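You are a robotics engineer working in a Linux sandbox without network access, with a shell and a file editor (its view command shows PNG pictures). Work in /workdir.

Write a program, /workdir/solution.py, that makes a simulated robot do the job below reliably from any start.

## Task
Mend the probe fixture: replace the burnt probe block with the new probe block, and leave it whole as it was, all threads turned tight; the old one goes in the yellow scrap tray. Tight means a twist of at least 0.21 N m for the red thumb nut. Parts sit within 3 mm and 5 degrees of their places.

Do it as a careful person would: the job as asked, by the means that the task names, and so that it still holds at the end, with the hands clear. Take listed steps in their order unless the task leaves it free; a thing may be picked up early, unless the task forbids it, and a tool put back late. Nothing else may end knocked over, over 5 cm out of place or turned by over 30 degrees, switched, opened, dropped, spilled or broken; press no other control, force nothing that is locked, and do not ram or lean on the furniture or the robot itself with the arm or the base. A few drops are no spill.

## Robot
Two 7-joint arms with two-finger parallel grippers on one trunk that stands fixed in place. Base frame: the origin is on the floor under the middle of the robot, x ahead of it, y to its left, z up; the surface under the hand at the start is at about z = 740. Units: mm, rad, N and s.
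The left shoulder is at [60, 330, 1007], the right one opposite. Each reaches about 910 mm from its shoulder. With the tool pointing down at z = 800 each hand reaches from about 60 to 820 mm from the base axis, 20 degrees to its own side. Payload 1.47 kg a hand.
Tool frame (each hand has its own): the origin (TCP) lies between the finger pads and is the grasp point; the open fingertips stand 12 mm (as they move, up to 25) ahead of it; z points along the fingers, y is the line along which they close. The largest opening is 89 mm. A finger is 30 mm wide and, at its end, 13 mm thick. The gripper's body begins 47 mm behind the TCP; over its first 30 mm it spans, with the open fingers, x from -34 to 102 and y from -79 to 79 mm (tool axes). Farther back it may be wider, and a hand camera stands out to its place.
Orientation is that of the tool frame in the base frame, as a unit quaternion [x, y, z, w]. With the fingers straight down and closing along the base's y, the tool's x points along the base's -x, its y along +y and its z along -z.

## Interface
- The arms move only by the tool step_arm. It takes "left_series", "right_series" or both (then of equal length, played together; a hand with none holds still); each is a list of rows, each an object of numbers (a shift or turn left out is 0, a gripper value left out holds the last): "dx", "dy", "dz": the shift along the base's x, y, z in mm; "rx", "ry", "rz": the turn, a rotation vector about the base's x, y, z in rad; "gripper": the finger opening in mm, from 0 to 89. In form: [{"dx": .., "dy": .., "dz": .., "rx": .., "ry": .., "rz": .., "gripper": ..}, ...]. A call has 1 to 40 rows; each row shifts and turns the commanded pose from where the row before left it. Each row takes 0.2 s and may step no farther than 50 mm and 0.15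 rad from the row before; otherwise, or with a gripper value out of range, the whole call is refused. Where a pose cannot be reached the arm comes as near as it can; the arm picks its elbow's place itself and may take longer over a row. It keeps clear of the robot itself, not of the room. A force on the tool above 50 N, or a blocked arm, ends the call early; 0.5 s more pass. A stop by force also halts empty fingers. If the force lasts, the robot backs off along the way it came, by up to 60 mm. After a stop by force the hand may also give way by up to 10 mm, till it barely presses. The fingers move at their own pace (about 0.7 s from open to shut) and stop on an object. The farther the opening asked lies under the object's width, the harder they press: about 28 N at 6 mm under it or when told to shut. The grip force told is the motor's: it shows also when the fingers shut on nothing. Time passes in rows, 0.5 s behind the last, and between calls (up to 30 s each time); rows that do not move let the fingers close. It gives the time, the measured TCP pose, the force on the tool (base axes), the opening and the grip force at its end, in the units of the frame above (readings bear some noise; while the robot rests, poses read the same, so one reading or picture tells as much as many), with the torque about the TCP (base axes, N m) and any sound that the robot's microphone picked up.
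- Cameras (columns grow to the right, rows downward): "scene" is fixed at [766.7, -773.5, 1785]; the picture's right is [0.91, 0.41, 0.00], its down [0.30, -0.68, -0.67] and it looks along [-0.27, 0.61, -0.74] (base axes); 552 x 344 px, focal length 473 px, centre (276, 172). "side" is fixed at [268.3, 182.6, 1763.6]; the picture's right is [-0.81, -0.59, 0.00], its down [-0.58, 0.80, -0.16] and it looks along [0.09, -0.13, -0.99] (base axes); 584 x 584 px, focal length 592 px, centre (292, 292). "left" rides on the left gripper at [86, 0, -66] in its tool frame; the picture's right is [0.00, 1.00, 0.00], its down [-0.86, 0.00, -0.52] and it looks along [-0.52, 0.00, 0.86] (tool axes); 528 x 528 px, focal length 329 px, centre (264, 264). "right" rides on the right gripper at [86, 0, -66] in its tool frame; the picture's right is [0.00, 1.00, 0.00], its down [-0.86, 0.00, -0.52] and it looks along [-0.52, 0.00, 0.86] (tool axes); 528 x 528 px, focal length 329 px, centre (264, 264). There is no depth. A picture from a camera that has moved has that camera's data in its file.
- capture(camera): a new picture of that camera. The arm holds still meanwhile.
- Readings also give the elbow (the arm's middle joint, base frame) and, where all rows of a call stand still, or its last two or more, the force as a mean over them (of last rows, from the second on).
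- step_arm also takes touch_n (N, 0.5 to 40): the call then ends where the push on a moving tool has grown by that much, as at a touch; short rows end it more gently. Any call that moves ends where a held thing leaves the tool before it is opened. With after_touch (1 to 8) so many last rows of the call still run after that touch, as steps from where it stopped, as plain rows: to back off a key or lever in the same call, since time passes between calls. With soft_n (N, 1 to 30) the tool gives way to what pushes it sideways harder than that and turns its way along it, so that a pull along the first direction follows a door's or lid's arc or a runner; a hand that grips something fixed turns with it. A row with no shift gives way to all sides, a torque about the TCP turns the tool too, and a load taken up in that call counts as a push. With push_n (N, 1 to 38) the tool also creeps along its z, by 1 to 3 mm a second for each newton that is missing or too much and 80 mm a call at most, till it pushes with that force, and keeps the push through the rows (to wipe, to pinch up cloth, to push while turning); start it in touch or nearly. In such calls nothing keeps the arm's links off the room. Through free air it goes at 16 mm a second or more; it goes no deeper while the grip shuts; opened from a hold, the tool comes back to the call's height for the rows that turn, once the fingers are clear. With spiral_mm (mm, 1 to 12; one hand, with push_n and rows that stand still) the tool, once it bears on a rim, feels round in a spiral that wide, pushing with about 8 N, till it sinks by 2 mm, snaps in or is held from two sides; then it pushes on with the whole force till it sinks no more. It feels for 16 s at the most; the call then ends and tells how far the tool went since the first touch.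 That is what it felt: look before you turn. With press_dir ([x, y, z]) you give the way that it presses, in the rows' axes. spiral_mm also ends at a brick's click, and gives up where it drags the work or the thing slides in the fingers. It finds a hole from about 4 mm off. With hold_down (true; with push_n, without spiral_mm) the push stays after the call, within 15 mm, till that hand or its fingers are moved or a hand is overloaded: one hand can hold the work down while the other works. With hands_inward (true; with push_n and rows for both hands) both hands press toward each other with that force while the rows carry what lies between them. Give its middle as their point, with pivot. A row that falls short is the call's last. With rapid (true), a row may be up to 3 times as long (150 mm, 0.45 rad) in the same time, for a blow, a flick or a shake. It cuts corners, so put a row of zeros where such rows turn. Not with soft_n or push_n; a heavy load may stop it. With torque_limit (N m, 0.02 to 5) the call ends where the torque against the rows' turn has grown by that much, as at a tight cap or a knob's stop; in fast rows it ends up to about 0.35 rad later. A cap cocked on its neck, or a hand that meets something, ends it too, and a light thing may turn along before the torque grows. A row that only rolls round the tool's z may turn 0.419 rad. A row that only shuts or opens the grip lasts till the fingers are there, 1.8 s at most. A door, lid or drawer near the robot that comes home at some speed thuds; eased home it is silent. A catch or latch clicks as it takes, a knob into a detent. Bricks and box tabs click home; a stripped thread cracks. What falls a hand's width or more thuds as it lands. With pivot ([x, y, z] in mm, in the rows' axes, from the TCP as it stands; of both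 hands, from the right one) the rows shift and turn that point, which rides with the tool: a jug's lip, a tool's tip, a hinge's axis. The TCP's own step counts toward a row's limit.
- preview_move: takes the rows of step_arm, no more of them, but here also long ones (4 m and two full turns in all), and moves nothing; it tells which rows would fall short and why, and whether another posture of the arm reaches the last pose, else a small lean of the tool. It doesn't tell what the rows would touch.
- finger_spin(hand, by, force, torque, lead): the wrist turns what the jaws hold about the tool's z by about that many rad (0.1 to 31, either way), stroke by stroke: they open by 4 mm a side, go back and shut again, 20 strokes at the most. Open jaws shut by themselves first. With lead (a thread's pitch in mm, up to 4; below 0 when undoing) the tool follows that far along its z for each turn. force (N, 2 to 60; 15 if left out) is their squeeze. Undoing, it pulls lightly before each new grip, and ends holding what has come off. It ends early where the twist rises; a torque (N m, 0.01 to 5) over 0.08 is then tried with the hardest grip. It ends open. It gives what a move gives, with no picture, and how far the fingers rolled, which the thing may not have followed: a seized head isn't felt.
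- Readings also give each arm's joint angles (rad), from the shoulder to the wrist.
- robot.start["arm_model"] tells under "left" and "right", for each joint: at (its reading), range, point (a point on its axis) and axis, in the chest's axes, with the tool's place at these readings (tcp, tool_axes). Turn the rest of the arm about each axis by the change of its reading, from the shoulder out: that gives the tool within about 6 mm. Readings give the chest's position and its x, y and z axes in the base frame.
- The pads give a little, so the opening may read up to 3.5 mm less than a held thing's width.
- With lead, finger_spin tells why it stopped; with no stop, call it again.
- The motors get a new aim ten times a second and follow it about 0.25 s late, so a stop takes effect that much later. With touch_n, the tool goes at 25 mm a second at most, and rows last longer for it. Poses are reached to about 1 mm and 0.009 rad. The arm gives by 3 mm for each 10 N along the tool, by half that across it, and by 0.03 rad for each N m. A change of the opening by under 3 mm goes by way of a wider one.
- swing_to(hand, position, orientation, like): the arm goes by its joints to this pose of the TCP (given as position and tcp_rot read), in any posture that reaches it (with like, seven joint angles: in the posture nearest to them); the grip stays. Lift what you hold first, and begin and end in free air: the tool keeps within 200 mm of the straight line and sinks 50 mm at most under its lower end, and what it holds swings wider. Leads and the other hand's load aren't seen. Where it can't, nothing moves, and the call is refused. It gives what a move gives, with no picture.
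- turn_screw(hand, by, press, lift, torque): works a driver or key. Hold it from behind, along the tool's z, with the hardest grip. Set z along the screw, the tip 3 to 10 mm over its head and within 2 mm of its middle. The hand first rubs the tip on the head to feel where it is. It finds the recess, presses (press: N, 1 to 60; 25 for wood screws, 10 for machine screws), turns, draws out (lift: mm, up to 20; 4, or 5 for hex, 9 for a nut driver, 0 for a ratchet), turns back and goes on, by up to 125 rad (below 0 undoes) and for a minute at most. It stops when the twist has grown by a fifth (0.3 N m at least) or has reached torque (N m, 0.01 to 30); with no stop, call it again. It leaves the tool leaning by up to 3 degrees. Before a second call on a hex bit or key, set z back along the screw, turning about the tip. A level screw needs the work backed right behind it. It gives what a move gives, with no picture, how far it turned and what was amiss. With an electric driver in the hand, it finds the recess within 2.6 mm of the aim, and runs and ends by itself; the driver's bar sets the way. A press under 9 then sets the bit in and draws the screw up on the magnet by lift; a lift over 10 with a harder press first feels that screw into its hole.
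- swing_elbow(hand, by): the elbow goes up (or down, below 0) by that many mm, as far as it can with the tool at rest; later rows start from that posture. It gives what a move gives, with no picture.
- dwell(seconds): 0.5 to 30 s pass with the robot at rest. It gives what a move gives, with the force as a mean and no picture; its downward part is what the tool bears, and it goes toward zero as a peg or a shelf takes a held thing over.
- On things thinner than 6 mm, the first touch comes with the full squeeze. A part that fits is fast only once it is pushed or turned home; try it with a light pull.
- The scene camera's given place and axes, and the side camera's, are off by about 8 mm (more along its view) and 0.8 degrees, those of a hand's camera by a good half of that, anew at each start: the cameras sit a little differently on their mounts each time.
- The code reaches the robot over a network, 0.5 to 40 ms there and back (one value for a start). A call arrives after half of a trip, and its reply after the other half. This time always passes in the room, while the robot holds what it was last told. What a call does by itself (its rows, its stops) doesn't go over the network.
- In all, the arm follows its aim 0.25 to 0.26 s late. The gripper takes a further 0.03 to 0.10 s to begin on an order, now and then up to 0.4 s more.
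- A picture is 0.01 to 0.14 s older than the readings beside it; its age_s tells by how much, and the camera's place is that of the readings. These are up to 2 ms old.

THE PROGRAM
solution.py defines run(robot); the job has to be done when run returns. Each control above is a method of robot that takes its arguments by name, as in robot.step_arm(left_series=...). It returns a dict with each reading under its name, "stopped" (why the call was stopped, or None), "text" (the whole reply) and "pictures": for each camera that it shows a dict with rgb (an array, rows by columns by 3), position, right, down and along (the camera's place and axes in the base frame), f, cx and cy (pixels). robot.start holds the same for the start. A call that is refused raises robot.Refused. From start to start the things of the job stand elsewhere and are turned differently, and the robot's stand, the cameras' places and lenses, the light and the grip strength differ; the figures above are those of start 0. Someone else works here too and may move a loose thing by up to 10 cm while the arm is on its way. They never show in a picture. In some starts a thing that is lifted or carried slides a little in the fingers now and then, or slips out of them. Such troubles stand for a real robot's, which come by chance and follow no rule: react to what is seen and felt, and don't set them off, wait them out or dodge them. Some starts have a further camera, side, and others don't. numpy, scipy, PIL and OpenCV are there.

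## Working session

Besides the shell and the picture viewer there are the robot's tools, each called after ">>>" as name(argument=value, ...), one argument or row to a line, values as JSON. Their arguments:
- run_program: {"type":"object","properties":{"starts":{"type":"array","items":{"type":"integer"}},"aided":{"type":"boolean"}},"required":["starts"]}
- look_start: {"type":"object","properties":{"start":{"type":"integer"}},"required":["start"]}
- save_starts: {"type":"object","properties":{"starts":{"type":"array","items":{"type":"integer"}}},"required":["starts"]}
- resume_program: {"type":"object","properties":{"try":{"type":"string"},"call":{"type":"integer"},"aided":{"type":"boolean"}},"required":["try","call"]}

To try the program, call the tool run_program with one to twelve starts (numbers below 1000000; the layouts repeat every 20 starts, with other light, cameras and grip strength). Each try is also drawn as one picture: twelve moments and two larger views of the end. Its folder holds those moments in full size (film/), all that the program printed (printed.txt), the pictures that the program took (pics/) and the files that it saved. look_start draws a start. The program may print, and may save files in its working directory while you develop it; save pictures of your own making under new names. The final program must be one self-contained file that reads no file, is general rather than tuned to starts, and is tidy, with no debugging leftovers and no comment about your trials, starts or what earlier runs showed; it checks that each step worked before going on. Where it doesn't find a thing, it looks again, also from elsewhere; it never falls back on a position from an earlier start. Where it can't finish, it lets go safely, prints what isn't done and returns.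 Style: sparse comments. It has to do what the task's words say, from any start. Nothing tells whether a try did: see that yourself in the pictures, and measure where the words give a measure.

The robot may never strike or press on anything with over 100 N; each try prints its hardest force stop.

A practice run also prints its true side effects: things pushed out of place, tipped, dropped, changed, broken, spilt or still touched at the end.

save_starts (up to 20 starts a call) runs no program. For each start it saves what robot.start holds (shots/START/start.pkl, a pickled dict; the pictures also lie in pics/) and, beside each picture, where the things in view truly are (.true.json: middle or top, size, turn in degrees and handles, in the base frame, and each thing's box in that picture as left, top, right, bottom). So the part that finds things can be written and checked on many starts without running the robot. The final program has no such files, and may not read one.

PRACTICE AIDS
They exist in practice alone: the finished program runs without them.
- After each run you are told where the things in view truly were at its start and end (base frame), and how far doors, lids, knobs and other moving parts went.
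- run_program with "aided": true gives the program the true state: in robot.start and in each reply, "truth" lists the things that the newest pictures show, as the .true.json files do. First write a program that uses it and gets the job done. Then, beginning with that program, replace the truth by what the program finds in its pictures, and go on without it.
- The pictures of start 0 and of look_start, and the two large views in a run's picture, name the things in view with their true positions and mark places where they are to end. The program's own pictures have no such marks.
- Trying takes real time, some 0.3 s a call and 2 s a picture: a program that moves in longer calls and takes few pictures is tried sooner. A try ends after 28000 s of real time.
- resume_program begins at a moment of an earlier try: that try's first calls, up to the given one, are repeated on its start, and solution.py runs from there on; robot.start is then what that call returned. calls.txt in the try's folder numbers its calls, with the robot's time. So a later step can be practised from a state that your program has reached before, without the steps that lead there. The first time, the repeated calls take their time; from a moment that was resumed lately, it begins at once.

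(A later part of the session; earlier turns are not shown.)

>>> run_program(
  starts=[35,37,39,20,36,45,47,51],
  aided=true,
)

```text
start 35: the program ran to its end; ended at 276 s after 149 calls; force stops 0; side effects: none; picture: runs/018_start35/film.png
truly, at the start (base frame, mm): new probe block middle [470.0, 127.0, 758.0], turned 16.0 degrees; guard plate middle [397.0, -130.0, 817.0], turned -90.0 degrees; red thumb nut middle [397.0, -58.0, 832.0], turned -90.0 degrees; red thumb nut middle [397.0, -202.0, 832.0], turned -90.0 degrees; burnt probe block middle [397.0, -130.0, 808.0], turned -90.0 degrees; scrap tray top [397.0, -410.0, 744.0], turned -90.0 degrees; leaflet middle [645.0, -267.0, 873.0], turned -93.0 degrees; yellow scrap tray middle [397.0, -410.0, 754.0], turned -90.0 degrees
truly, at the end (base frame, mm): new probe block middle [470.0, 127.0, 758.0], turned 16.0 degrees; guard plate middle [337.0, 188.0, 745.0], turned -90.0 degrees; red thumb nut middle [451.0, -58.0, 799.0], turned -60.0 degrees; red thumb nut middle [451.0, -201.0, 799.0], turned -47.0 degrees; burnt probe block middle [397.0, -130.0, 808.0], turned -90.0 degrees; scrap tray top [397.0, -410.0, 744.0], turned -90.0 degrees; blue power relay middle [447.0, -610.0, 755.0], turned -78.0 degrees; yellow scrap tray middle [397.0, -410.0, 754.0], turned -90.0 degrees
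 116.9 740.1 y20.0 t0.0] None 0.44 True
48   candidate new block [498.7 130.9 740.1 y10.0 t0.0] None 0.41 True
48   candidate new block [484.7 151.9 740.1 y100.0 t0.0] None 0.40 True
48   candidate new block [449.7 144.9 740.1 y110.0 t0.0] [444.4 144.2 747.5 y-74.5 t4.1] 0.37 True
48   candidate new block [397.5 -130.1 790.1 y90.0 t0.0] [393.3 -143.1 752.2 y92.6 t10.0] 0.25 True
48 found new block [470.9 126.6 741.1 y-164.0 t0.0]
48 == take off the first nut elbows 1299.60 1226.30
66   pull -5.60 0.00 27.60
74   pull -4.50 0.00 27.80
83   pull -5.30 0.00 27.00
91   pull -3.00 0.10 27.90
99   pull -2.20 0.00 27.40
107   pull -5.60 0.10 28.10
115   pull -1.80 0.00 27.70
124   pull -2.30 0.10 27.20
132   pull 0.30 2.90 27.70
132   holds thumb nut [0.0 0.0 -30.0 y0.0 t0.0] 27.70 27.50
133   in hand [-0.6 0.4 -30.5 y-0.0 t0.1] 0.94 27.70 27.70
138   in hand [-0.9 0.5 -30.5 y-0.0 t0.2] 0.96 27.70 27.40
142   gap -1.14 [ 0.3 -0.7] [0.5, -0.1, 0.3]
146   track thumb nut [451.2 -58.2 790.0 y89.9 t0.4] 1.00
146 == take off the second nut elbows 1260.60 1229.40
161   pull -2.70 0.00 28.10
169   pull -5.00 0.00 27.10
177   pull -4.00 0.00 27.90
185   pull -4.20 0.00 27.10
194   pull -1.90 0.00 27.60
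202   pull -5.80 0.00 27.40
210   pull -4.80 0.00 27.40
218   pull -6.50 0.00 28.00
226   pull -1.20 3.10 27.20
226   holds thumb nut [-0.2 0.0 -30.0 y0.0 t0.0] 27.20 27.50
227   in hand [-0.4 0.4 -30.1 y-0.0 t0.0] 0.99 27.20 27.20
232   in hand [-0.5 0.2 -30.0 y-0.0 t0.1] 1.00 27.20 26.60
236   gap -0.63 [1.2 0.5] [-0.4, -0.1, 0.1]
240   track thumb nut [451.6 -201.6 789.8 y90.2 t0.5] 1.00
240 == take off the guard plate elbows 1183.10 1226.90
240 spot [337.7 189.9 740.2 y90.0 t0.0] 454.36
240   grasp guard plate [0.0 0.0 24.0 y0.0 t0.0] 0.50 -0.63
246   track guard plate [397.6 -130.1 812.2 y89.9 t0.2] 0.99
251   track guard plate [397.5 -130.2 812.2 y89.9 t0.2] 0.98
253   holds guard plate [1.0 0.0 -23.5 y0.0 t0.3] 55.80 27.40
262   in hand [1.3 -0.6 -23.5 y-0.2 t0.3] 1.00 55.80 26.90
267   gap -0.21 [ 0.3 -2.2] [-0.2, 0.1, 0.5]
271   track guard plate [338.1 187.5 740.0 y90.0 t0.1] 1.00
271 == put the burnt block in the scrap tray elbows 1304.90 1226.90
Could not put the burnt block in the scrap tray: stopped in row 7 (left hand): the arm was blocked (forearm on something outside); the commanded pose is now the measured one.
Not done: put the burnt block in the scrap tray; fit the new block; refit the guard plate; screw the first nut tight; screw the second nut tight.

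start 37: the program ran to its end; ended at 836 s after 428 calls; force stops 0; side effects: none; picture: runs/018_start37/film.png
truly, at the start (base frame, mm): new probe block middle [298.0, 199.0, 758.0], turned 148.0 degrees; guard plate middle [397.0, -30.0, 817.0], turned -90.0 degrees; red thumb nut middle [397.0, 42.0, 832.0], turned -90.0 degrees; red thumb nut middle [397.0, -102.0, 832.0], turned -90.0 degrees; burnt probe block middle [397.0, -30.0, 808.0], turned -90.0 degrees; scrap tray top [397.0, -310.0, 744.0], turned -90.0 degrees; yellow scrap tray middle [397.0, -310.0, 754.0], turned -90.0 degrees; leaflet middle [648.0, -142.0, 873.0], turned -72.0 degrees; blue power relay middle [447.0, -510.0, 755.0], turned -78.0 degrees
truly, at the end (base frame, mm): new probe block middle [397.0, -30.0, 808.0], turned -90.0 degrees; guard plate middle [397.0, -30.0, 817.0], turned -90.0 degrees; red thumb nut middle [397.0, 42.0, 832.0], turned -103.0 degrees; red thumb nut middle [397.0, -102.0, 832.0], turned -76.0 degrees; burnt probe block middle [397.0, -313.0, 762.0], turned -90.0 degrees; scrap tray top [397.0, -310.0, 744.0], turned -90.0 degrees; blue power relay middle [447.0, -510.0, 755.0], turned -78.0 degrees; yellow scrap tray middle [397.0, -310.0, 754.0], turned -90.0 degrees
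.11
445   candidate thumb nut [459.3 16.6 790.2 y0.0 t0.0] [456.5 16.8 792.1 y179.2 t0.0] 0.97 True
445   candidate thumb nut [449.3 -98.4 809.3 y0.0 t0.0] [449.8 -102.5 792.5 y164.8 t0.0] 0.85 True
445   candidate thumb nut [359.3 11.6 790.2 y0.0 t0.0] [355.9 -2.0 777.3 y156.7 t46.2] 0.26 True
445   candidate thumb nut [679.3 -113.4 740.2 y0.0 t0.0] [679.0 -109.1 740.5 y14.5 t0.0] 0.35 True
445   candidate thumb nut [659.3 -168.4 740.2 y0.0 t0.0] [656.7 -162.1 739.1 y8.8 t0.0] 0.20 True
445 found thumb nut [456.5 16.8 792.1 y179.2 t0.0]
445 TROUBLE the thumb nut was not where it had been
445   grasp thumb nut [0.0 0.0 30.0 y0.7 t0.0] 0.58 0.67
452   track thumb nut [456.8 17.0 791.4 y-178.7 t0.0] 1.00
458   track thumb nut [456.8 17.3 790.5 y-177.8 t0.1] 0.90
460   holds thumb nut [-0.0 0.0 -31.1 y0.0 t0.1] 28.00 28.10
464   in hand [0.5 0.6 -31.3 y-0.0 t0.1] 0.90 28.00 28.20
470   gap 0.20 [0.2 0.1] [0.9, 0.2, -0.3]
470   gap 0.20 [0.2 0.1] [0.9, 0.2, -0.3]
470   gap 0.20 [0.2 0.1] [0.9, 0.2, -0.3]
473   track thumb nut [396.6 41.5 828.1 y89.6 t0.2] 1.00
486   pull -2.90 0.00 27.10
549   torque stop at stroke 8 0.80
567   spin 0.38 1 41.20 |fingers rolled: 0.716|strokes: 2|stopped: the twist at the wrist rose to the torque asked for
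581   spin 0.33 2 42.50 |fingers rolled: 0.367|strokes: 2|stopped: the twist at the wrist rose to the torque asked for
587   track thumb nut [396.6 41.1 822.0 y90.0 t0.1] 1.00
587 == screw the second nut tight elbows 1298.00 1245.50
587   grasp thumb nut [0.0 0.0 30.0 y90.2 t0.0] 0.77 0.84
592   track thumb nut [449.6 -102.9 790.1 y89.4 t0.0] 1.00
596   track thumb nut [449.6 -103.0 789.9 y87.0 t0.1] 0.96
598   holds thumb nut [-0.4 0.0 -30.2 y0.0 t0.1] 28.00 27.10
603   in hand [-0.2 1.1 -30.1 y-0.0 t0.1] 0.92 28.00 27.00
608   gap -0.89 [-0.2 -0.3] [0.3, -0.5, -0.2]
608   gap -0.89 [-0.2 -0.3] [0.3, -0.5, -0.2]
608   gap -0.89 [-0.2 -0.3] [0.3, -0.5, -0.2]
612   track thumb nut [397.0 -102.6 828.0 y89.9 t0.2] 1.00
623   pull -0.60 0.00 27.50
686   torque stop at stroke 8 0.80
703   spin 0.38 1 42.10 |fingers rolled: 0.838|strokes: 2|stopped: the twist at the wrist rose to the torque asked for
717   spin 0.33 2 42.40 |fingers rolled: 0.017|strokes: 2|stopped: the twist at the wrist rose to the torque asked for
724   track thumb nut [396.7 -102.9 822.6 y89.9 t0.1] 1.00
The new block is fitted, both nuts are tight and the burnt block is in the scrap tray.
TIGHTNESS [0, 51, 32, 7, 7] -110.0
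TIGHTNESS [0, 104, 23, 14, 10] -86.0

start 39: the program ran to its end; ended at 774 s after 393 calls; force stops 0; side effects: none; picture: runs/018_start39/film.png
truly, at the start (base frame, mm): new probe block middle [461.0, 370.0, 758.0], turned -93.0 degrees; guard plate middle [397.0, 20.0, 817.0], turned -90.0 degrees; red thumb nut middle [397.0, 92.0, 832.0], turned -90.0 degrees; red thumb nut middle [397.0, -52.0, 832.0], turned -90.0 degrees; burnt probe block middle [397.0, 20.0, 808.0], turned -90.0 degrees; scrap tray top [397.0, -260.0, 744.0], turned -90.0 degrees; yellow scrap tray middle [397.0, -260.0, 754.0], turned -90.0 degrees; leaflet middle [663.0, -113.0, 873.0], turned -93.0 degrees
truly, at the end (base frame, mm): new probe block middle [397.0, 20.0, 808.0], turned -90.0 degrees; guard plate middle [397.0, 19.0, 817.0], turned -90.0 degrees; red thumb nut middle [397.0, 92.0, 832.0], turned -94.0 degrees; red thumb nut middle [397.0, -52.0, 832.0], turned -103.0 degrees; burnt probe block middle [397.0, -261.0, 762.0], turned -90.0 degrees; scrap tray top [397.0, -260.0, 744.0], turned -90.0 degrees; blue power relay middle [447.0, -460.0, 755.0], turned -78.0 degrees; yellow scrap tray middle [397.0, -260.0, 754.0], turned -90.0 degrees
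.40
358   grasp guard plate [0.0 0.0 24.0 y0.0 t0.0] 0.51 0.20
363   track guard plate [497.3 240.0 740.0 y179.9 t0.2] 0.99
368   track guard plate [497.1 240.0 739.9 y180.0 t0.1] 0.96
370   holds guard plate [0.6 0.0 -23.9 y0.0 t0.4] 55.60 22.50
379   in hand [0.7 -0.7 -23.8 y0.1 t0.4] 0.65 55.60 22.10
379   slid? [1.8 -0.6 -23.7 y0.1 t0.3] 0.99
386   gap 0.61 [-0.6 -0.9] [0.2, -0.1, 0.4]
386   gap 0.61 [-0.6 -0.9] [0.2, -0.1, 0.4]
386   gap 0.61 [-0.6 -0.9] [0.2, -0.1, 0.4]
391   track guard plate [397.3 19.8 812.4 y89.8 t0.4] 0.99
391 == screw the first nut tight elbows 1296.30 1256.40
391   grasp thumb nut [0.0 0.0 30.0 y90.2 t0.0] 0.86 0.54
396   track thumb nut [451.5 92.9 790.0 y87.7 t0.0] 1.00
401   track thumb nut [451.5 92.8 789.9 y89.5 t0.0] 0.96
403   holds thumb nut [-0.4 0.0 -30.0 y0.0 t0.4] 28.20 22.30
407   in hand [-0.6 -0.1 -30.2 y0.0 t0.4] 0.91 28.20 22.30
412   gap -1.25 [-0.4 -0.8] [-0.2, 1.8, 1.3]
412   gap -1.25 [-0.4 -0.8] [-0.2, 1.8, 1.3]
412   gap -1.25 [-0.4 -0.8] [-0.2, 1.8, 1.3]
416   track thumb nut [397.3 92.6 827.7 y90.2 t0.1] 1.00
428   pull -0.30 0.10 27.60
489   torque stop at stroke 8 0.80
506   spin 0.38 1 42.40 |fingers rolled: 0.75|strokes: 2|stopped: the twist at the wrist rose to the torque asked for
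520   spin 0.33 2 42.40 |fingers rolled: 0.297|strokes: 2|stopped: the twist at the wrist rose to the torque asked for
526   track thumb nut [397.6 92.6 822.3 y90.1 t0.0] 1.00
526 == screw the second nut tight elbows 1299.60 1256.40
526   grasp thumb nut [0.0 0.0 30.0 y90.0 t0.0] 1.05 0.77
531   track thumb nut [450.2 -50.0 789.9 y88.5 t0.0] 1.00
537   track thumb nut [450.0 -50.2 790.0 y88.3 t0.1] 1.00
538   holds thumb nut [0.3 0.0 -29.4 y0.0 t0.2] 27.60 20.30
542   in hand [0.4 -0.4 -29.2 y0.0 t0.2] 0.88 27.60 20.70
548   gap -0.40 [-0.3 -0.1] [0.2, -0.7, -0.6]
548   gap -0.40 [-0.3 -0.1] [0.2, -0.7, -0.6]
548   gap -0.40 [-0.3 -0.1] [0.2, -0.7, -0.6]
551   track thumb nut [397.7 -51.3 828.3 y90.1 t0.1] 1.00
565   pull -0.60 0.00 27.20
623   torque stop at stroke 8 0.80
641   spin 0.38 1 41.30 |fingers rolled: 0.908|strokes: 2|stopped: the twist at the wrist rose to the torque asked for
655   spin 0.33 2 42.20 |fingers rolled: 0.384|strokes: 2|stopped: the twist at the wrist rose to the torque asked for
662   track thumb nut [397.7 -51.5 822.5 y90.1 t0.1] 1.00
The new block is fitted, both nuts are tight and the burnt block is in the scrap tray.
TIGHTNESS [0, 105, 31, 8, 8] -102.0
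TIGHTNESS [0, 49, 29, 6, 14] -117.0

start 20: the program ran to its end; ended at 829 s after 396 calls; force stops 0; side effects: none; picture: runs/018_start20/film.png
truly, at the start (base frame, mm): new probe block middle [496.0, 316.0, 758.0], turned 66.0 degrees; guard plate middle [447.0, 20.0, 817.0], turned -90.0 degrees; red thumb nut middle [447.0, 92.0, 832.0], turned -90.0 degrees; red thumb nut middle [447.0, -52.0, 832.0], turned -90.0 degrees; burnt probe block middle [447.0, 20.0, 808.0], turned -90.0 degrees; scrap tray top [447.0, -260.0, 744.0], turned -90.0 degrees; yellow scrap tray middle [447.0, -260.0, 754.0], turned -90.0 degrees
truly, at the end (base frame, mm): new probe block middle [447.0, 20.0, 808.0], turned -90.0 degrees; guard plate middle [447.0, 20.0, 817.0], turned -90.0 degrees; red thumb nut middle [447.0, 92.0, 832.0], turned -99.0 degrees; red thumb nut middle [447.0, -52.0, 832.0], turned -108.0 degrees; burnt probe block middle [448.0, -263.0, 762.0], turned -90.0 degrees; scrap tray top [447.0, -260.0, 744.0], turned -90.0 degrees; blue power relay middle [497.0, -460.0, 755.0], turned -78.0 degrees; yellow scrap tray middle [447.0, -260.0, 754.0], turned -90.0 degrees
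7 [ 0.  -0.3] [0.0, 0.0, 0.2]
389   gap 0.07 [ 0.  -0.3] [0.0, 0.0, 0.2]
389   gap 0.07 [ 0.  -0.3] [0.0, 0.0, 0.2]
393   track guard plate [447.4 20.2 812.2 y90.1 t0.2] 0.99
393 == screw the first nut tight elbows 1279.70 1246.40
393   grasp thumb nut [0.0 0.0 30.0 y89.9 t0.0] 0.70 0.50
398   track thumb nut [498.4 92.4 790.2 y89.7 t0.0] 1.00
404   track thumb nut [498.1 92.6 790.0 y88.3 t0.0] 0.70
406   holds thumb nut [0.6 0.0 -30.0 y0.0 t0.1] 27.40 12.90
411   in hand [0.7 -0.4 -30.3 y-0.0 t0.1] 0.95 27.40 13.20
416   gap 3.87 [0.2 0.3] [-0.4, 0.7, -0.4]
418   gap -0.23 [-0.2 -0.2] [-1.1, 0.0, 4.9]
418   gap -0.23 [-0.2 -0.2] [-1.1, 0.0, 4.9]
422   track thumb nut [446.5 92.9 827.9 y89.8 t0.2] 1.00
433   pull -1.00 0.00 27.10
495   torque stop at stroke 8 0.80
515   spin 0.38 0 42.10 |fingers rolled: 2.007|strokes: 3
527   spin 0.33 0 41.70 |fingers rolled: 2.007|strokes: 2
537   spin 0.30 0 41.80 |fingers rolled: 2.007|strokes: 2
551   spin 0.28 1 41.50 |fingers rolled: 0.017|strokes: 2|stopped: the twist at the wrist rose to the torque asked for
563   spin 0.26 2 41.30 |fingers rolled: 0.017|strokes: 2|stopped: the twist at the wrist rose to the torque asked for
571   track thumb nut [446.6 92.7 822.2 y90.1 t0.0] 1.00
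571 == screw the second nut tight elbows 1299.10 1246.40
571   grasp thumb nut [0.0 0.0 30.0 y90.2 t0.0] 0.74 0.72
575   track thumb nut [499.0 -50.7 790.3 y87.6 t0.0] 1.00
580   track thumb nut [499.2 -50.8 790.2 y85.5 t0.1] 1.00
582   holds thumb nut [-0.2 0.0 -30.7 y0.0 t0.0] 28.20 17.10
587   in hand [0.2 -0.4 -30.6 y-0.0 t0.0] 0.73 28.20 17.20
587   slid? [2.0 -0.5 -31.8 y-0.0 t2.1] 0.77
587   slid? [1.9 -0.5 -31.8 y-0.0 t1.9] 0.76
587   slid? [2.4 -0.5 -32.1 y-0.0 t3.0] 0.77
592   gap -0.05 [-0.  -0.3] [0.5, -0.1, 0.3]
592   gap -0.05 [-0.  -0.3] [0.5, -0.1, 0.3]
592   gap -0.05 [-0.  -0.3] [0.5, -0.1, 0.3]
596   track thumb nut [447.1 -51.4 828.9 y90.7 t0.2] 1.00
609   pull 0.00 0.00 27.40
667   torque stop at stroke 8 0.80
682   spin 0.38 1 42.30 |fingers rolled: 0.367|strokes: 2|stopped: the twist at the wrist rose to the torque asked for
701   spin 0.33 1 41.50 |fingers rolled: 2.007|strokes: 3
715   spin 0.30 2 41.40 |fingers rolled: 0.035|strokes: 2|stopped: the twist at the wrist rose to the torque asked for
722   track thumb nut [446.7 -51.4 822.9 y90.1 t0.1] 1.00
The new block is fitted, both nuts are tight and the burnt block is in the scrap tray.
TIGHTNESS [0, 58, 30, 18, 11] -110.0
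TIGHTNESS [0, 53, 27, 15, 11] -119.0

start 36: the program ran to its end; ended at 844 s after 419 calls; force stops 0; side effects: none; picture: runs/018_start36/film.png
truly, at the start (base frame, mm): new probe block middle [496.0, 270.0, 758.0], turned -13.0 degrees; guard plate middle [497.0, -30.0, 817.0], turned -90.0 degrees; red thumb nut middle [497.0, 42.0, 832.0], turned -90.0 degrees; red thumb nut middle [497.0, -102.0, 832.0], turned -90.0 degrees; burnt probe block middle [497.0, -30.0, 808.0], turned -90.0 degrees; scrap tray top [497.0, -310.0, 744.0], turned -90.0 degrees; yellow scrap tray middle [497.0, -310.0, 754.0], turned -90.0 degrees; leaflet middle [802.0, -43.0, 873.0], turned -94.0 degrees
truly, at the end (base frame, mm): new probe block middle [497.0, -30.0, 808.0], turned -90.0 degrees; guard plate middle [497.0, -30.0, 817.0], turned -90.0 degrees; red thumb nut middle [497.0, 42.0, 832.0], turned -100.0 degrees; red thumb nut middle [497.0, -102.0, 832.0], turned -110.0 degrees; burnt probe block middle [496.0, -314.0, 762.0], turned -90.0 degrees; scrap tray top [497.0, -310.0, 744.0], turned -90.0 degrees; blue power relay middle [547.0, -510.0, 755.0], turned -78.0 degrees; yellow scrap tray middle [497.0, -310.0, 754.0], turned -90.0 degrees
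   track guard plate [699.0 285.5 740.0 y90.2 t0.6] 1.00
399   track guard plate [699.0 285.6 739.8 y90.2 t0.5] 1.00
400   holds guard plate [-0.2 0.0 -24.4 y0.0 t0.0] 56.10 22.40
411   in hand [-0.7 0.6 -24.4 y0.1 t0.1] 1.00 56.10 22.30
418   gap -0.07 [-0.1  0.1] [-0.6, 0.5, -0.5]
418   gap -0.07 [-0.1  0.1] [-0.6, 0.5, -0.5]
418   gap -0.07 [-0.1  0.1] [-0.6, 0.5, -0.5]
422   track guard plate [496.1 -29.7 812.2 y89.9 t0.2] 0.99
422 == screw the first nut tight elbows 1247.50 1247.10
422   grasp thumb nut [0.0 0.0 30.0 y90.1 t0.0] 0.26 0.54
427   track thumb nut [547.0 42.0 790.3 y88.8 t0.0] 1.00
434   track thumb nut [546.7 41.9 790.1 y87.2 t0.0] 0.60
436   holds thumb nut [-0.2 0.0 -30.4 y0.0 t0.3] 27.70 27.30
441   in hand [0.1 -0.0 -30.4 y0.0 t0.4] 0.91 27.70 27.50
447   gap 0.21 [-0.6  0.1] [-0.1, 0.1, 0.3]
447   gap 0.21 [-0.6  0.1] [-0.1, 0.1, 0.3]
447   gap 0.21 [-0.6  0.1] [-0.1, 0.1, 0.3]
450   track thumb nut [496.1 42.2 828.3 y90.3 t0.2] 1.00
464   pull -0.20 0.00 26.80
525   torque stop at stroke 8 0.80
544   spin 0.38 0 40.50 |fingers rolled: 2.007|strokes: 3
560   spin 0.33 1 41.30 |fingers rolled: 0.401|strokes: 2|stopped: the twist at the wrist rose to the torque asked for
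574   spin 0.30 2 41.20 |fingers rolled: 0.384|strokes: 2|stopped: the twist at the wrist rose to the torque asked for
581   track thumb nut [496.3 41.7 822.2 y90.1 t0.1] 1.00
581 == screw the second nut tight elbows 1278.50 1247.10
581   grasp thumb nut [0.0 0.0 30.0 y89.8 t0.0] 0.44 0.72
586   track thumb nut [548.6 -101.5 790.4 y91.5 t0.0] 1.00
593   track thumb nut [548.6 -101.6 790.4 y91.4 t0.1] 0.96
595   holds thumb nut [0.7 0.0 -29.4 y0.0 t0.2] 27.90 27.80
599   in hand [0.6 0.1 -29.8 y0.0 t0.2] 0.91 27.90 27.30
605   gap -0.16 [0.1 0.5] [0.6, 0.6, 0.2]
605   gap -0.16 [0.1 0.5] [0.6, 0.6, 0.2]
605   gap -0.16 [0.1 0.5] [0.6, 0.6, 0.2]
608   track thumb nut [496.6 -102.1 829.0 y89.9 t0.1] 1.00
621   pull -0.70 0.00 27.40
684   torque stop at stroke 8 0.80
703   spin 0.38 0 41.20 |fingers rolled: 2.007|strokes: 3
716   spin 0.33 1 41.00 |fingers rolled: 0.035|strokes: 2|stopped: the twist at the wrist rose to the torque asked for
729   spin 0.30 2 41.00 |fingers rolled: 0.017|strokes: 2|stopped: the twist at the wrist rose to the torque asked for
736   track thumb nut [496.3 -102.3 822.9 y90.1 t0.1] 1.00
The new block is fitted, both nuts are tight and the burnt block is in the scrap tray.
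TIGHTNESS [0, 56, 30, 9, 8] -108.0
TIGHTNESS [0, 58, 26, 18, 13] -123.0

start 45: the program ran to its end; ended at 794 s after 394 calls; force stops 0; side effects: none; picture: runs/018_start45/film.png
truly, at the start (base frame, mm): new probe block middle [491.0, 237.0, 758.0], turned -159.0 degrees; guard plate middle [397.0, -80.0, 817.0], turned -90.0 degrees; red thumb nut middle [397.0, -8.0, 832.0], turned -90.0 degrees; red thumb nut middle [397.0, -152.0, 832.0], turned -90.0 degrees; burnt probe block middle [397.0, -80.0, 808.0], turned -90.0 degrees; scrap tray top [397.0, -360.0, 744.0], turned -90.0 degrees; leaflet middle [697.0, -20.0, 873.0], turned -99.0 degrees; yellow scrap tray middle [397.0, -360.0, 754.0], turned -90.0 degrees; blue power relay middle [447.0, -560.0, 755.0], turned -78.0 degrees
truly, at the end (base frame, mm): new probe block middle [397.0, -80.0, 808.0], turned -90.0 degrees; guard plate middle [397.0, -80.0, 817.0], turned -90.0 degrees; red thumb nut middle [397.0, -8.0, 832.0], turned -74.0 degrees; red thumb nut middle [397.0, -152.0, 832.0], turned -72.0 degrees; burnt probe block middle [397.0, -361.0, 762.0], turned -90.0 degrees; scrap tray top [397.0, -360.0, 744.0], turned -90.0 degrees; blue power relay middle [447.0, -560.0, 755.0], turned -78.0 degrees; yellow scrap tray middle [397.0, -360.0, 754.0], turned -90.0 degrees
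356   grasp guard plate [0.0 0.0 24.0 y0.0 t0.0] 0.39 -1.28
364   track guard plate [358.5 241.9 740.5 y89.9 t0.3] 1.00
369   track guard plate [358.8 242.0 739.8 y89.9 t0.1] 1.00
371   holds guard plate [0.1 0.0 -25.3 y0.0 t0.7] 56.10 22.30
381   in hand [-0.0 -0.3 -25.1 y-0.0 t0.8] 1.00 56.10 22.60
388   gap 0.20 [-0.2 -0.4] [0.1, 0.4, 0.1]
388   gap 0.20 [-0.2 -0.4] [0.1, 0.4, 0.1]
388   gap 0.20 [-0.2 -0.4] [0.1, 0.4, 0.1]
392   track guard plate [397.0 -79.4 812.1 y89.7 t0.3] 0.99
392 == screw the first nut tight elbows 1271.90 1237.80
392   grasp thumb nut [0.0 0.0 30.0 y90.1 t0.0] 0.59 0.72
397   track thumb nut [449.4 -7.8 790.0 y86.4 t0.0] 1.00
403   track thumb nut [449.4 -7.9 789.9 y88.3 t0.0] 1.00
404   holds thumb nut [-0.3 0.0 -30.7 y0.0 t0.1] 27.90 27.40
409   in hand [-0.4 -0.4 -30.8 y-0.0 t0.1] 0.86 27.90 27.30
415   gap -0.52 [-0.  0.] [0.8, 0.4, 0.1]
415   gap -0.52 [-0.  0.] [0.8, 0.4, 0.1]
415   gap -0.52 [-0.  0.] [0.8, 0.4, 0.1]
418   track thumb nut [397.1 -7.4 827.8 y90.1 t0.2] 1.00
432   pull 0.10 0.00 27.00
494   torque stop at stroke 8 0.80
512   spin 0.38 1 41.20 |fingers rolled: 0.908|strokes: 2|stopped: the twist at the wrist rose to the torque asked for
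522   spin 0.33 1 41.50 |fingers rolled: 2.007|strokes: 2
536   spin 0.30 2 41.80 |fingers rolled: 0.035|strokes: 2|stopped: the twist at the wrist rose to the torque asked for
543   track thumb nut [397.3 -7.3 822.1 y90.0 t0.0] 1.00
543 == screw the second nut tight elbows 1292.80 1237.80
543   grasp thumb nut [0.0 0.0 30.0 y89.9 t0.0] 0.48 0.89
548   track thumb nut [450.1 -151.0 789.8 y90.0 t0.1] 1.00
555   track thumb nut [449.7 -151.0 789.8 y93.7 t0.1] 1.00
557   holds thumb nut [0.9 0.0 -30.3 y0.0 t0.4] 27.20 27.70
562   in hand [0.8 -0.4 -30.5 y0.0 t0.4] 0.92 27.20 28.30
566   gap -0.71 [-0.3 -0.1] [0.9, -0.1, 0.2]
566   gap -0.71 [-0.3 -0.1] [0.9, -0.1, 0.2]
566   gap -0.71 [-0.3 -0.1] [0.9, -0.1, 0.2]
570   track thumb nut [397.2 -151.3 828.2 y89.9 t0.2] 1.00
584   pull 0.50 0.00 28.10
647   torque stop at stroke 8 0.80
663   spin 0.38 1 41.10 |fingers rolled: 0.559|strokes: 2|stopped: the twist at the wrist rose to the torque asked for
676   spin 0.33 2 41.40 |fingers rolled: 0.017|strokes: 2|stopped: the twist at the wrist rose to the torque asked for
683   track thumb nut [397.3 -151.4 822.3 y90.0 t0.0] 1.00
The new block is fitted, both nuts are tight and the burnt block is in the scrap tray.
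TIGHTNESS [0, 56, 31, 19, 16] -90.0
TIGHTNESS [0, 95, 23, 17, 9] -81.0

start 47: the program ran to its end; ended at 305 s after 171 calls; force stops 0; side effects: pressed on wallx+ with the arm or base; picture: runs/018_start47/film.png
truly, at the start (base frame, mm): new probe block middle [522.0, 127.0, 758.0], turned 121.0 degrees; guard plate middle [397.0, -80.0, 817.0], turned -90.0 degrees; red thumb nut middle [397.0, -8.0, 832.0], turned -90.0 degrees; red thumb nut middle [397.0, -152.0, 832.0], turned -90.0 degrees; burnt probe block middle [397.0, -80.0, 808.0], turned -90.0 degrees; scrap tray top [397.0, -360.0, 744.0], turned -90.0 degrees; yellow scrap tray middle [397.0, -360.0, 754.0], turned -90.0 degrees
truly, at the end (base frame, mm): new probe block middle [522.0, 127.0, 758.0], turned 121.0 degrees; guard plate middle [356.0, 241.0, 745.0], turned -90.0 degrees; red thumb nut middle [450.0, -7.0, 799.0], turned -45.0 degrees; red thumb nut middle [450.0, -153.0, 799.0], turned -47.0 degrees; burnt probe block middle [397.0, -80.0, 808.0], turned -90.0 degrees; scrap tray top [397.0, -360.0, 744.0], turned -90.0 degrees; blue power relay middle [447.0, -560.0, 755.0], turned -78.0 degrees; yellow scrap tray middle [397.0, -360.0, 754.0], turned -90.0 degrees
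   pull -4.60 0.00 27.90
182   pull -3.70 0.10 27.80
190   pull -1.80 0.00 27.70
198   pull -4.80 0.00 28.10
206   pull -3.30 0.00 27.30
214   pull -3.00 0.00 27.90
222   pull -0.90 1.80 27.30
222   holds thumb nut [-0.0 0.0 -30.0 y0.0 t0.0] 27.30 22.10
223   in hand [-0.7 -0.2 -30.7 y-0.0 t0.1] 0.93 27.30 22.30
228   in hand [-0.4 -0.7 -30.4 y0.0 t0.1] 0.99 27.30 21.60
232   gap -0.01 [ 0.3 -0.4] [0.4, 0.9, 1.1]
237   track thumb nut [450.0 -151.8 789.7 y89.8 t0.3] 1.00
237 == take off the guard plate elbows 1218.20 1252.90
237 spot [357.2 240.8 740.3 y90.0 t0.0] 352.38
237   grasp guard plate [0.0 0.0 24.0 y0.0 t0.0] 0.39 -0.69
243   track guard plate [397.4 -79.3 812.1 y90.0 t0.1] 0.99
248   track guard plate [397.3 -79.2 812.4 y90.0 t0.1] 0.99
250   holds guard plate [-0.1 0.0 -24.0 y0.0 t0.4] 56.00 23.30
255 TROUBLE stopped in row 16 (left hand): the held thing left the tool; the commanded pose is now the measured one
268   candidate guard plate [388.2 121.2 740.2 y40.0 t0.0] [385.1 123.0 740.4 y39.8 t0.1] 0.94 True
268   candidate guard plate [367.2 107.2 740.2 y40.0 t0.0] [370.4 110.6 739.8 y39.9 t0.0] 0.64 True
268   candidate guard plate [346.2 93.2 740.2 y40.0 t0.0] [342.3 87.6 740.2 y39.4 t0.0] 0.49 True
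268   candidate guard plate [416.2 149.2 740.2 y40.0 t0.0] [408.2 142.2 740.0 y40.0 t0.0] 0.64 True
268   candidate guard plate [311.2 135.2 740.2 y120.0 t0.0] [300.9 130.3 738.2 y129.1 t0.0] 0.27 True
268 found guard plate [385.1 123.0 740.4 y39.8 t0.1]
268 spot [357.2 240.8 740.3 y90.0 t0.0] 352.38
268   grasp guard plate [0.0 0.0 24.0 y180.0 t0.0] 0.62 1.26
273   track guard plate [384.4 122.6 740.7 y39.9 t0.5] 1.00
279   track guard plate [384.4 122.6 740.1 y40.0 t0.1] 0.98
280   holds guard plate [-0.5 0.0 -25.4 y-180.0 t0.5] 56.00 22.70
286   in hand [-1.4 0.3 -25.4 y-179.9 t0.7] 1.00 56.00 22.40
290   gap -0.43 [-0.9  0.8] [-0.1, 0.4, -1.9]
294   track guard plate [356.5 241.5 740.1 y90.1 t0.2] 1.00
294 == put the burnt block in the scrap tray elbows 1305.20 1254.40
Could not put the burnt block in the scrap tray: stopped in row 24 (left hand): the arm was blocked (forearm on something outside); the commanded pose is now the measured one.
Not done: put the burnt block in the scrap tray; fit the new block; refit the guard plate; screw the first nut tight; screw the second nut tight.
The left hand could not withdraw: stopped in row 4 (left hand): the arm was blocked (forearm on something outside); the commanded pose is now the measured one

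start 51: the program ran to its end; ended at 798 s after 405 calls; force stops 0; side effects: none; picture: runs/018_start51/film.png
truly, at the start (base frame, mm): new probe block middle [717.0, 349.0, 758.0], turned 124.0 degrees; guard plate middle [497.0, 70.0, 817.0], turned -90.0 degrees; red thumb nut middle [497.0, 142.0, 832.0], turned -90.0 degrees; red thumb nut middle [497.0, -2.0, 832.0], turned -90.0 degrees; burnt probe block middle [497.0, 70.0, 808.0], turned -90.0 degrees; scrap tray top [497.0, -210.0, 744.0], turned -90.0 degrees; yellow scrap tray middle [497.0, -210.0, 754.0], turned -90.0 degrees
truly, at the end (base frame, mm): new probe block middle [497.0, 70.0, 808.0], turned -90.0 degrees; guard plate middle [497.0, 69.0, 817.0], turned -90.0 degrees; red thumb nut middle [497.0, 142.0, 832.0], turned -107.0 degrees; red thumb nut middle [497.0, -2.0, 832.0], turned -120.0 degrees; burnt probe block middle [497.0, -205.0, 762.0], turned -90.0 degrees; scrap tray top [497.0, -210.0, 744.0], turned -90.0 degrees; blue power relay middle [547.0, -410.0, 755.0], turned -78.0 degrees; yellow scrap tray middle [497.0, -210.0, 754.0], turned -90.0 degrees
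efit the guard plate elbows 1158.00 1165.10
374   grasp guard plate [0.0 0.0 24.0 y0.0 t0.0] 0.21 -0.00
380   track guard plate [497.7 330.4 739.5 y-180.0 t0.2] 1.00
384   track guard plate [497.5 330.5 739.5 y-180.0 t0.2] 0.93
385   holds guard plate [0.5 0.0 -23.6 y0.0 t0.2] 56.20 22.20
394   in hand [0.8 -0.5 -23.3 y-0.0 t0.2] 1.00 56.20 22.10
399   gap 0.24 [-0.5 -0.9] [-0.4, -0.3, 0.5]
399   gap 0.24 [-0.5 -0.9] [-0.4, -0.3, 0.5]
399   gap 0.24 [-0.5 -0.9] [-0.4, -0.3, 0.5]
403   track guard plate [497.4 69.4 812.4 y90.1 t0.4] 0.99
403 == screw the first nut tight elbows 1164.80 1165.10
403   grasp thumb nut [0.0 0.0 30.0 y90.2 t0.0] 0.37 0.37
409   track thumb nut [551.8 143.6 790.2 y89.0 t0.0] 1.00
414   track thumb nut [551.5 143.5 789.9 y88.7 t0.0] 0.95
416   holds thumb nut [0.4 0.0 -30.2 y0.0 t0.1] 27.60 27.80
421   in hand [0.5 0.3 -30.3 y-0.0 t0.1] 0.85 27.60 26.90
426   gap -0.88 [ 0.1 -0.3] [-0.3, -0.8, -0.9]
426   gap -0.88 [ 0.1 -0.3] [-0.3, -0.8, -0.9]
426   gap -0.88 [ 0.1 -0.3] [-0.3, -0.8, -0.9]
430   track thumb nut [498.0 142.2 828.2 y90.0 t0.2] 1.00
442   pull -5.50 0.00 28.10
503   torque stop at stroke 8 0.80
518   spin 0.38 1 41.10 |fingers rolled: 0.035|strokes: 2|stopped: the twist at the wrist rose to the torque asked for
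532   spin 0.33 2 42.60 |fingers rolled: 0.297|strokes: 2|stopped: the twist at the wrist rose to the torque asked for
538   track thumb nut [497.5 141.9 822.1 y90.2 t0.1] 1.00
538 == screw the second nut tight elbows 1188.40 1166.30
538   grasp thumb nut [0.0 0.0 30.0 y90.2 t0.0] 0.57 0.59
543   track thumb nut [551.6 -0.8 790.1 y89.5 t0.0] 1.00
549   track thumb nut [551.5 -0.7 790.2 y89.0 t0.1] 0.95
551   holds thumb nut [0.3 0.0 -30.1 y0.0 t0.2] 27.50 27.40
555   in hand [0.3 -0.3 -30.4 y-0.0 t0.1] 0.95 27.50 27.70
560   gap 4.40 [0.4 0.1] [0.0, 0.0, 0.3]
562   gap 0.10 [-0.1 -0.3] [-1.7, 0.3, 8.4]
562   gap 0.10 [-0.1 -0.3] [-1.7, 0.3, 8.4]
566   track thumb nut [498.5 -2.0 829.1 y90.5 t0.1] 1.00
581   pull 0.00 0.00 28.00
643   torque stop at stroke 8 0.80
657   spin 0.38 1 41.20 |fingers rolled: 0.035|strokes: 2|stopped: the twist at the wrist rose to the torque asked for
670   spin 0.33 2 42.40 |fingers rolled: 0.035|strokes: 2|stopped: the twist at the wrist rose to the torque asked for
677   track thumb nut [497.7 -2.0 822.8 y90.2 t0.1] 1.00
The new block is fitted, both nuts are tight and the burnt block is in the scrap tray.
TIGHTNESS [0, 104, 32, 15, 13] -120.0
TIGHTNESS [0, 97, 22, 8, 6] -126.0
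```

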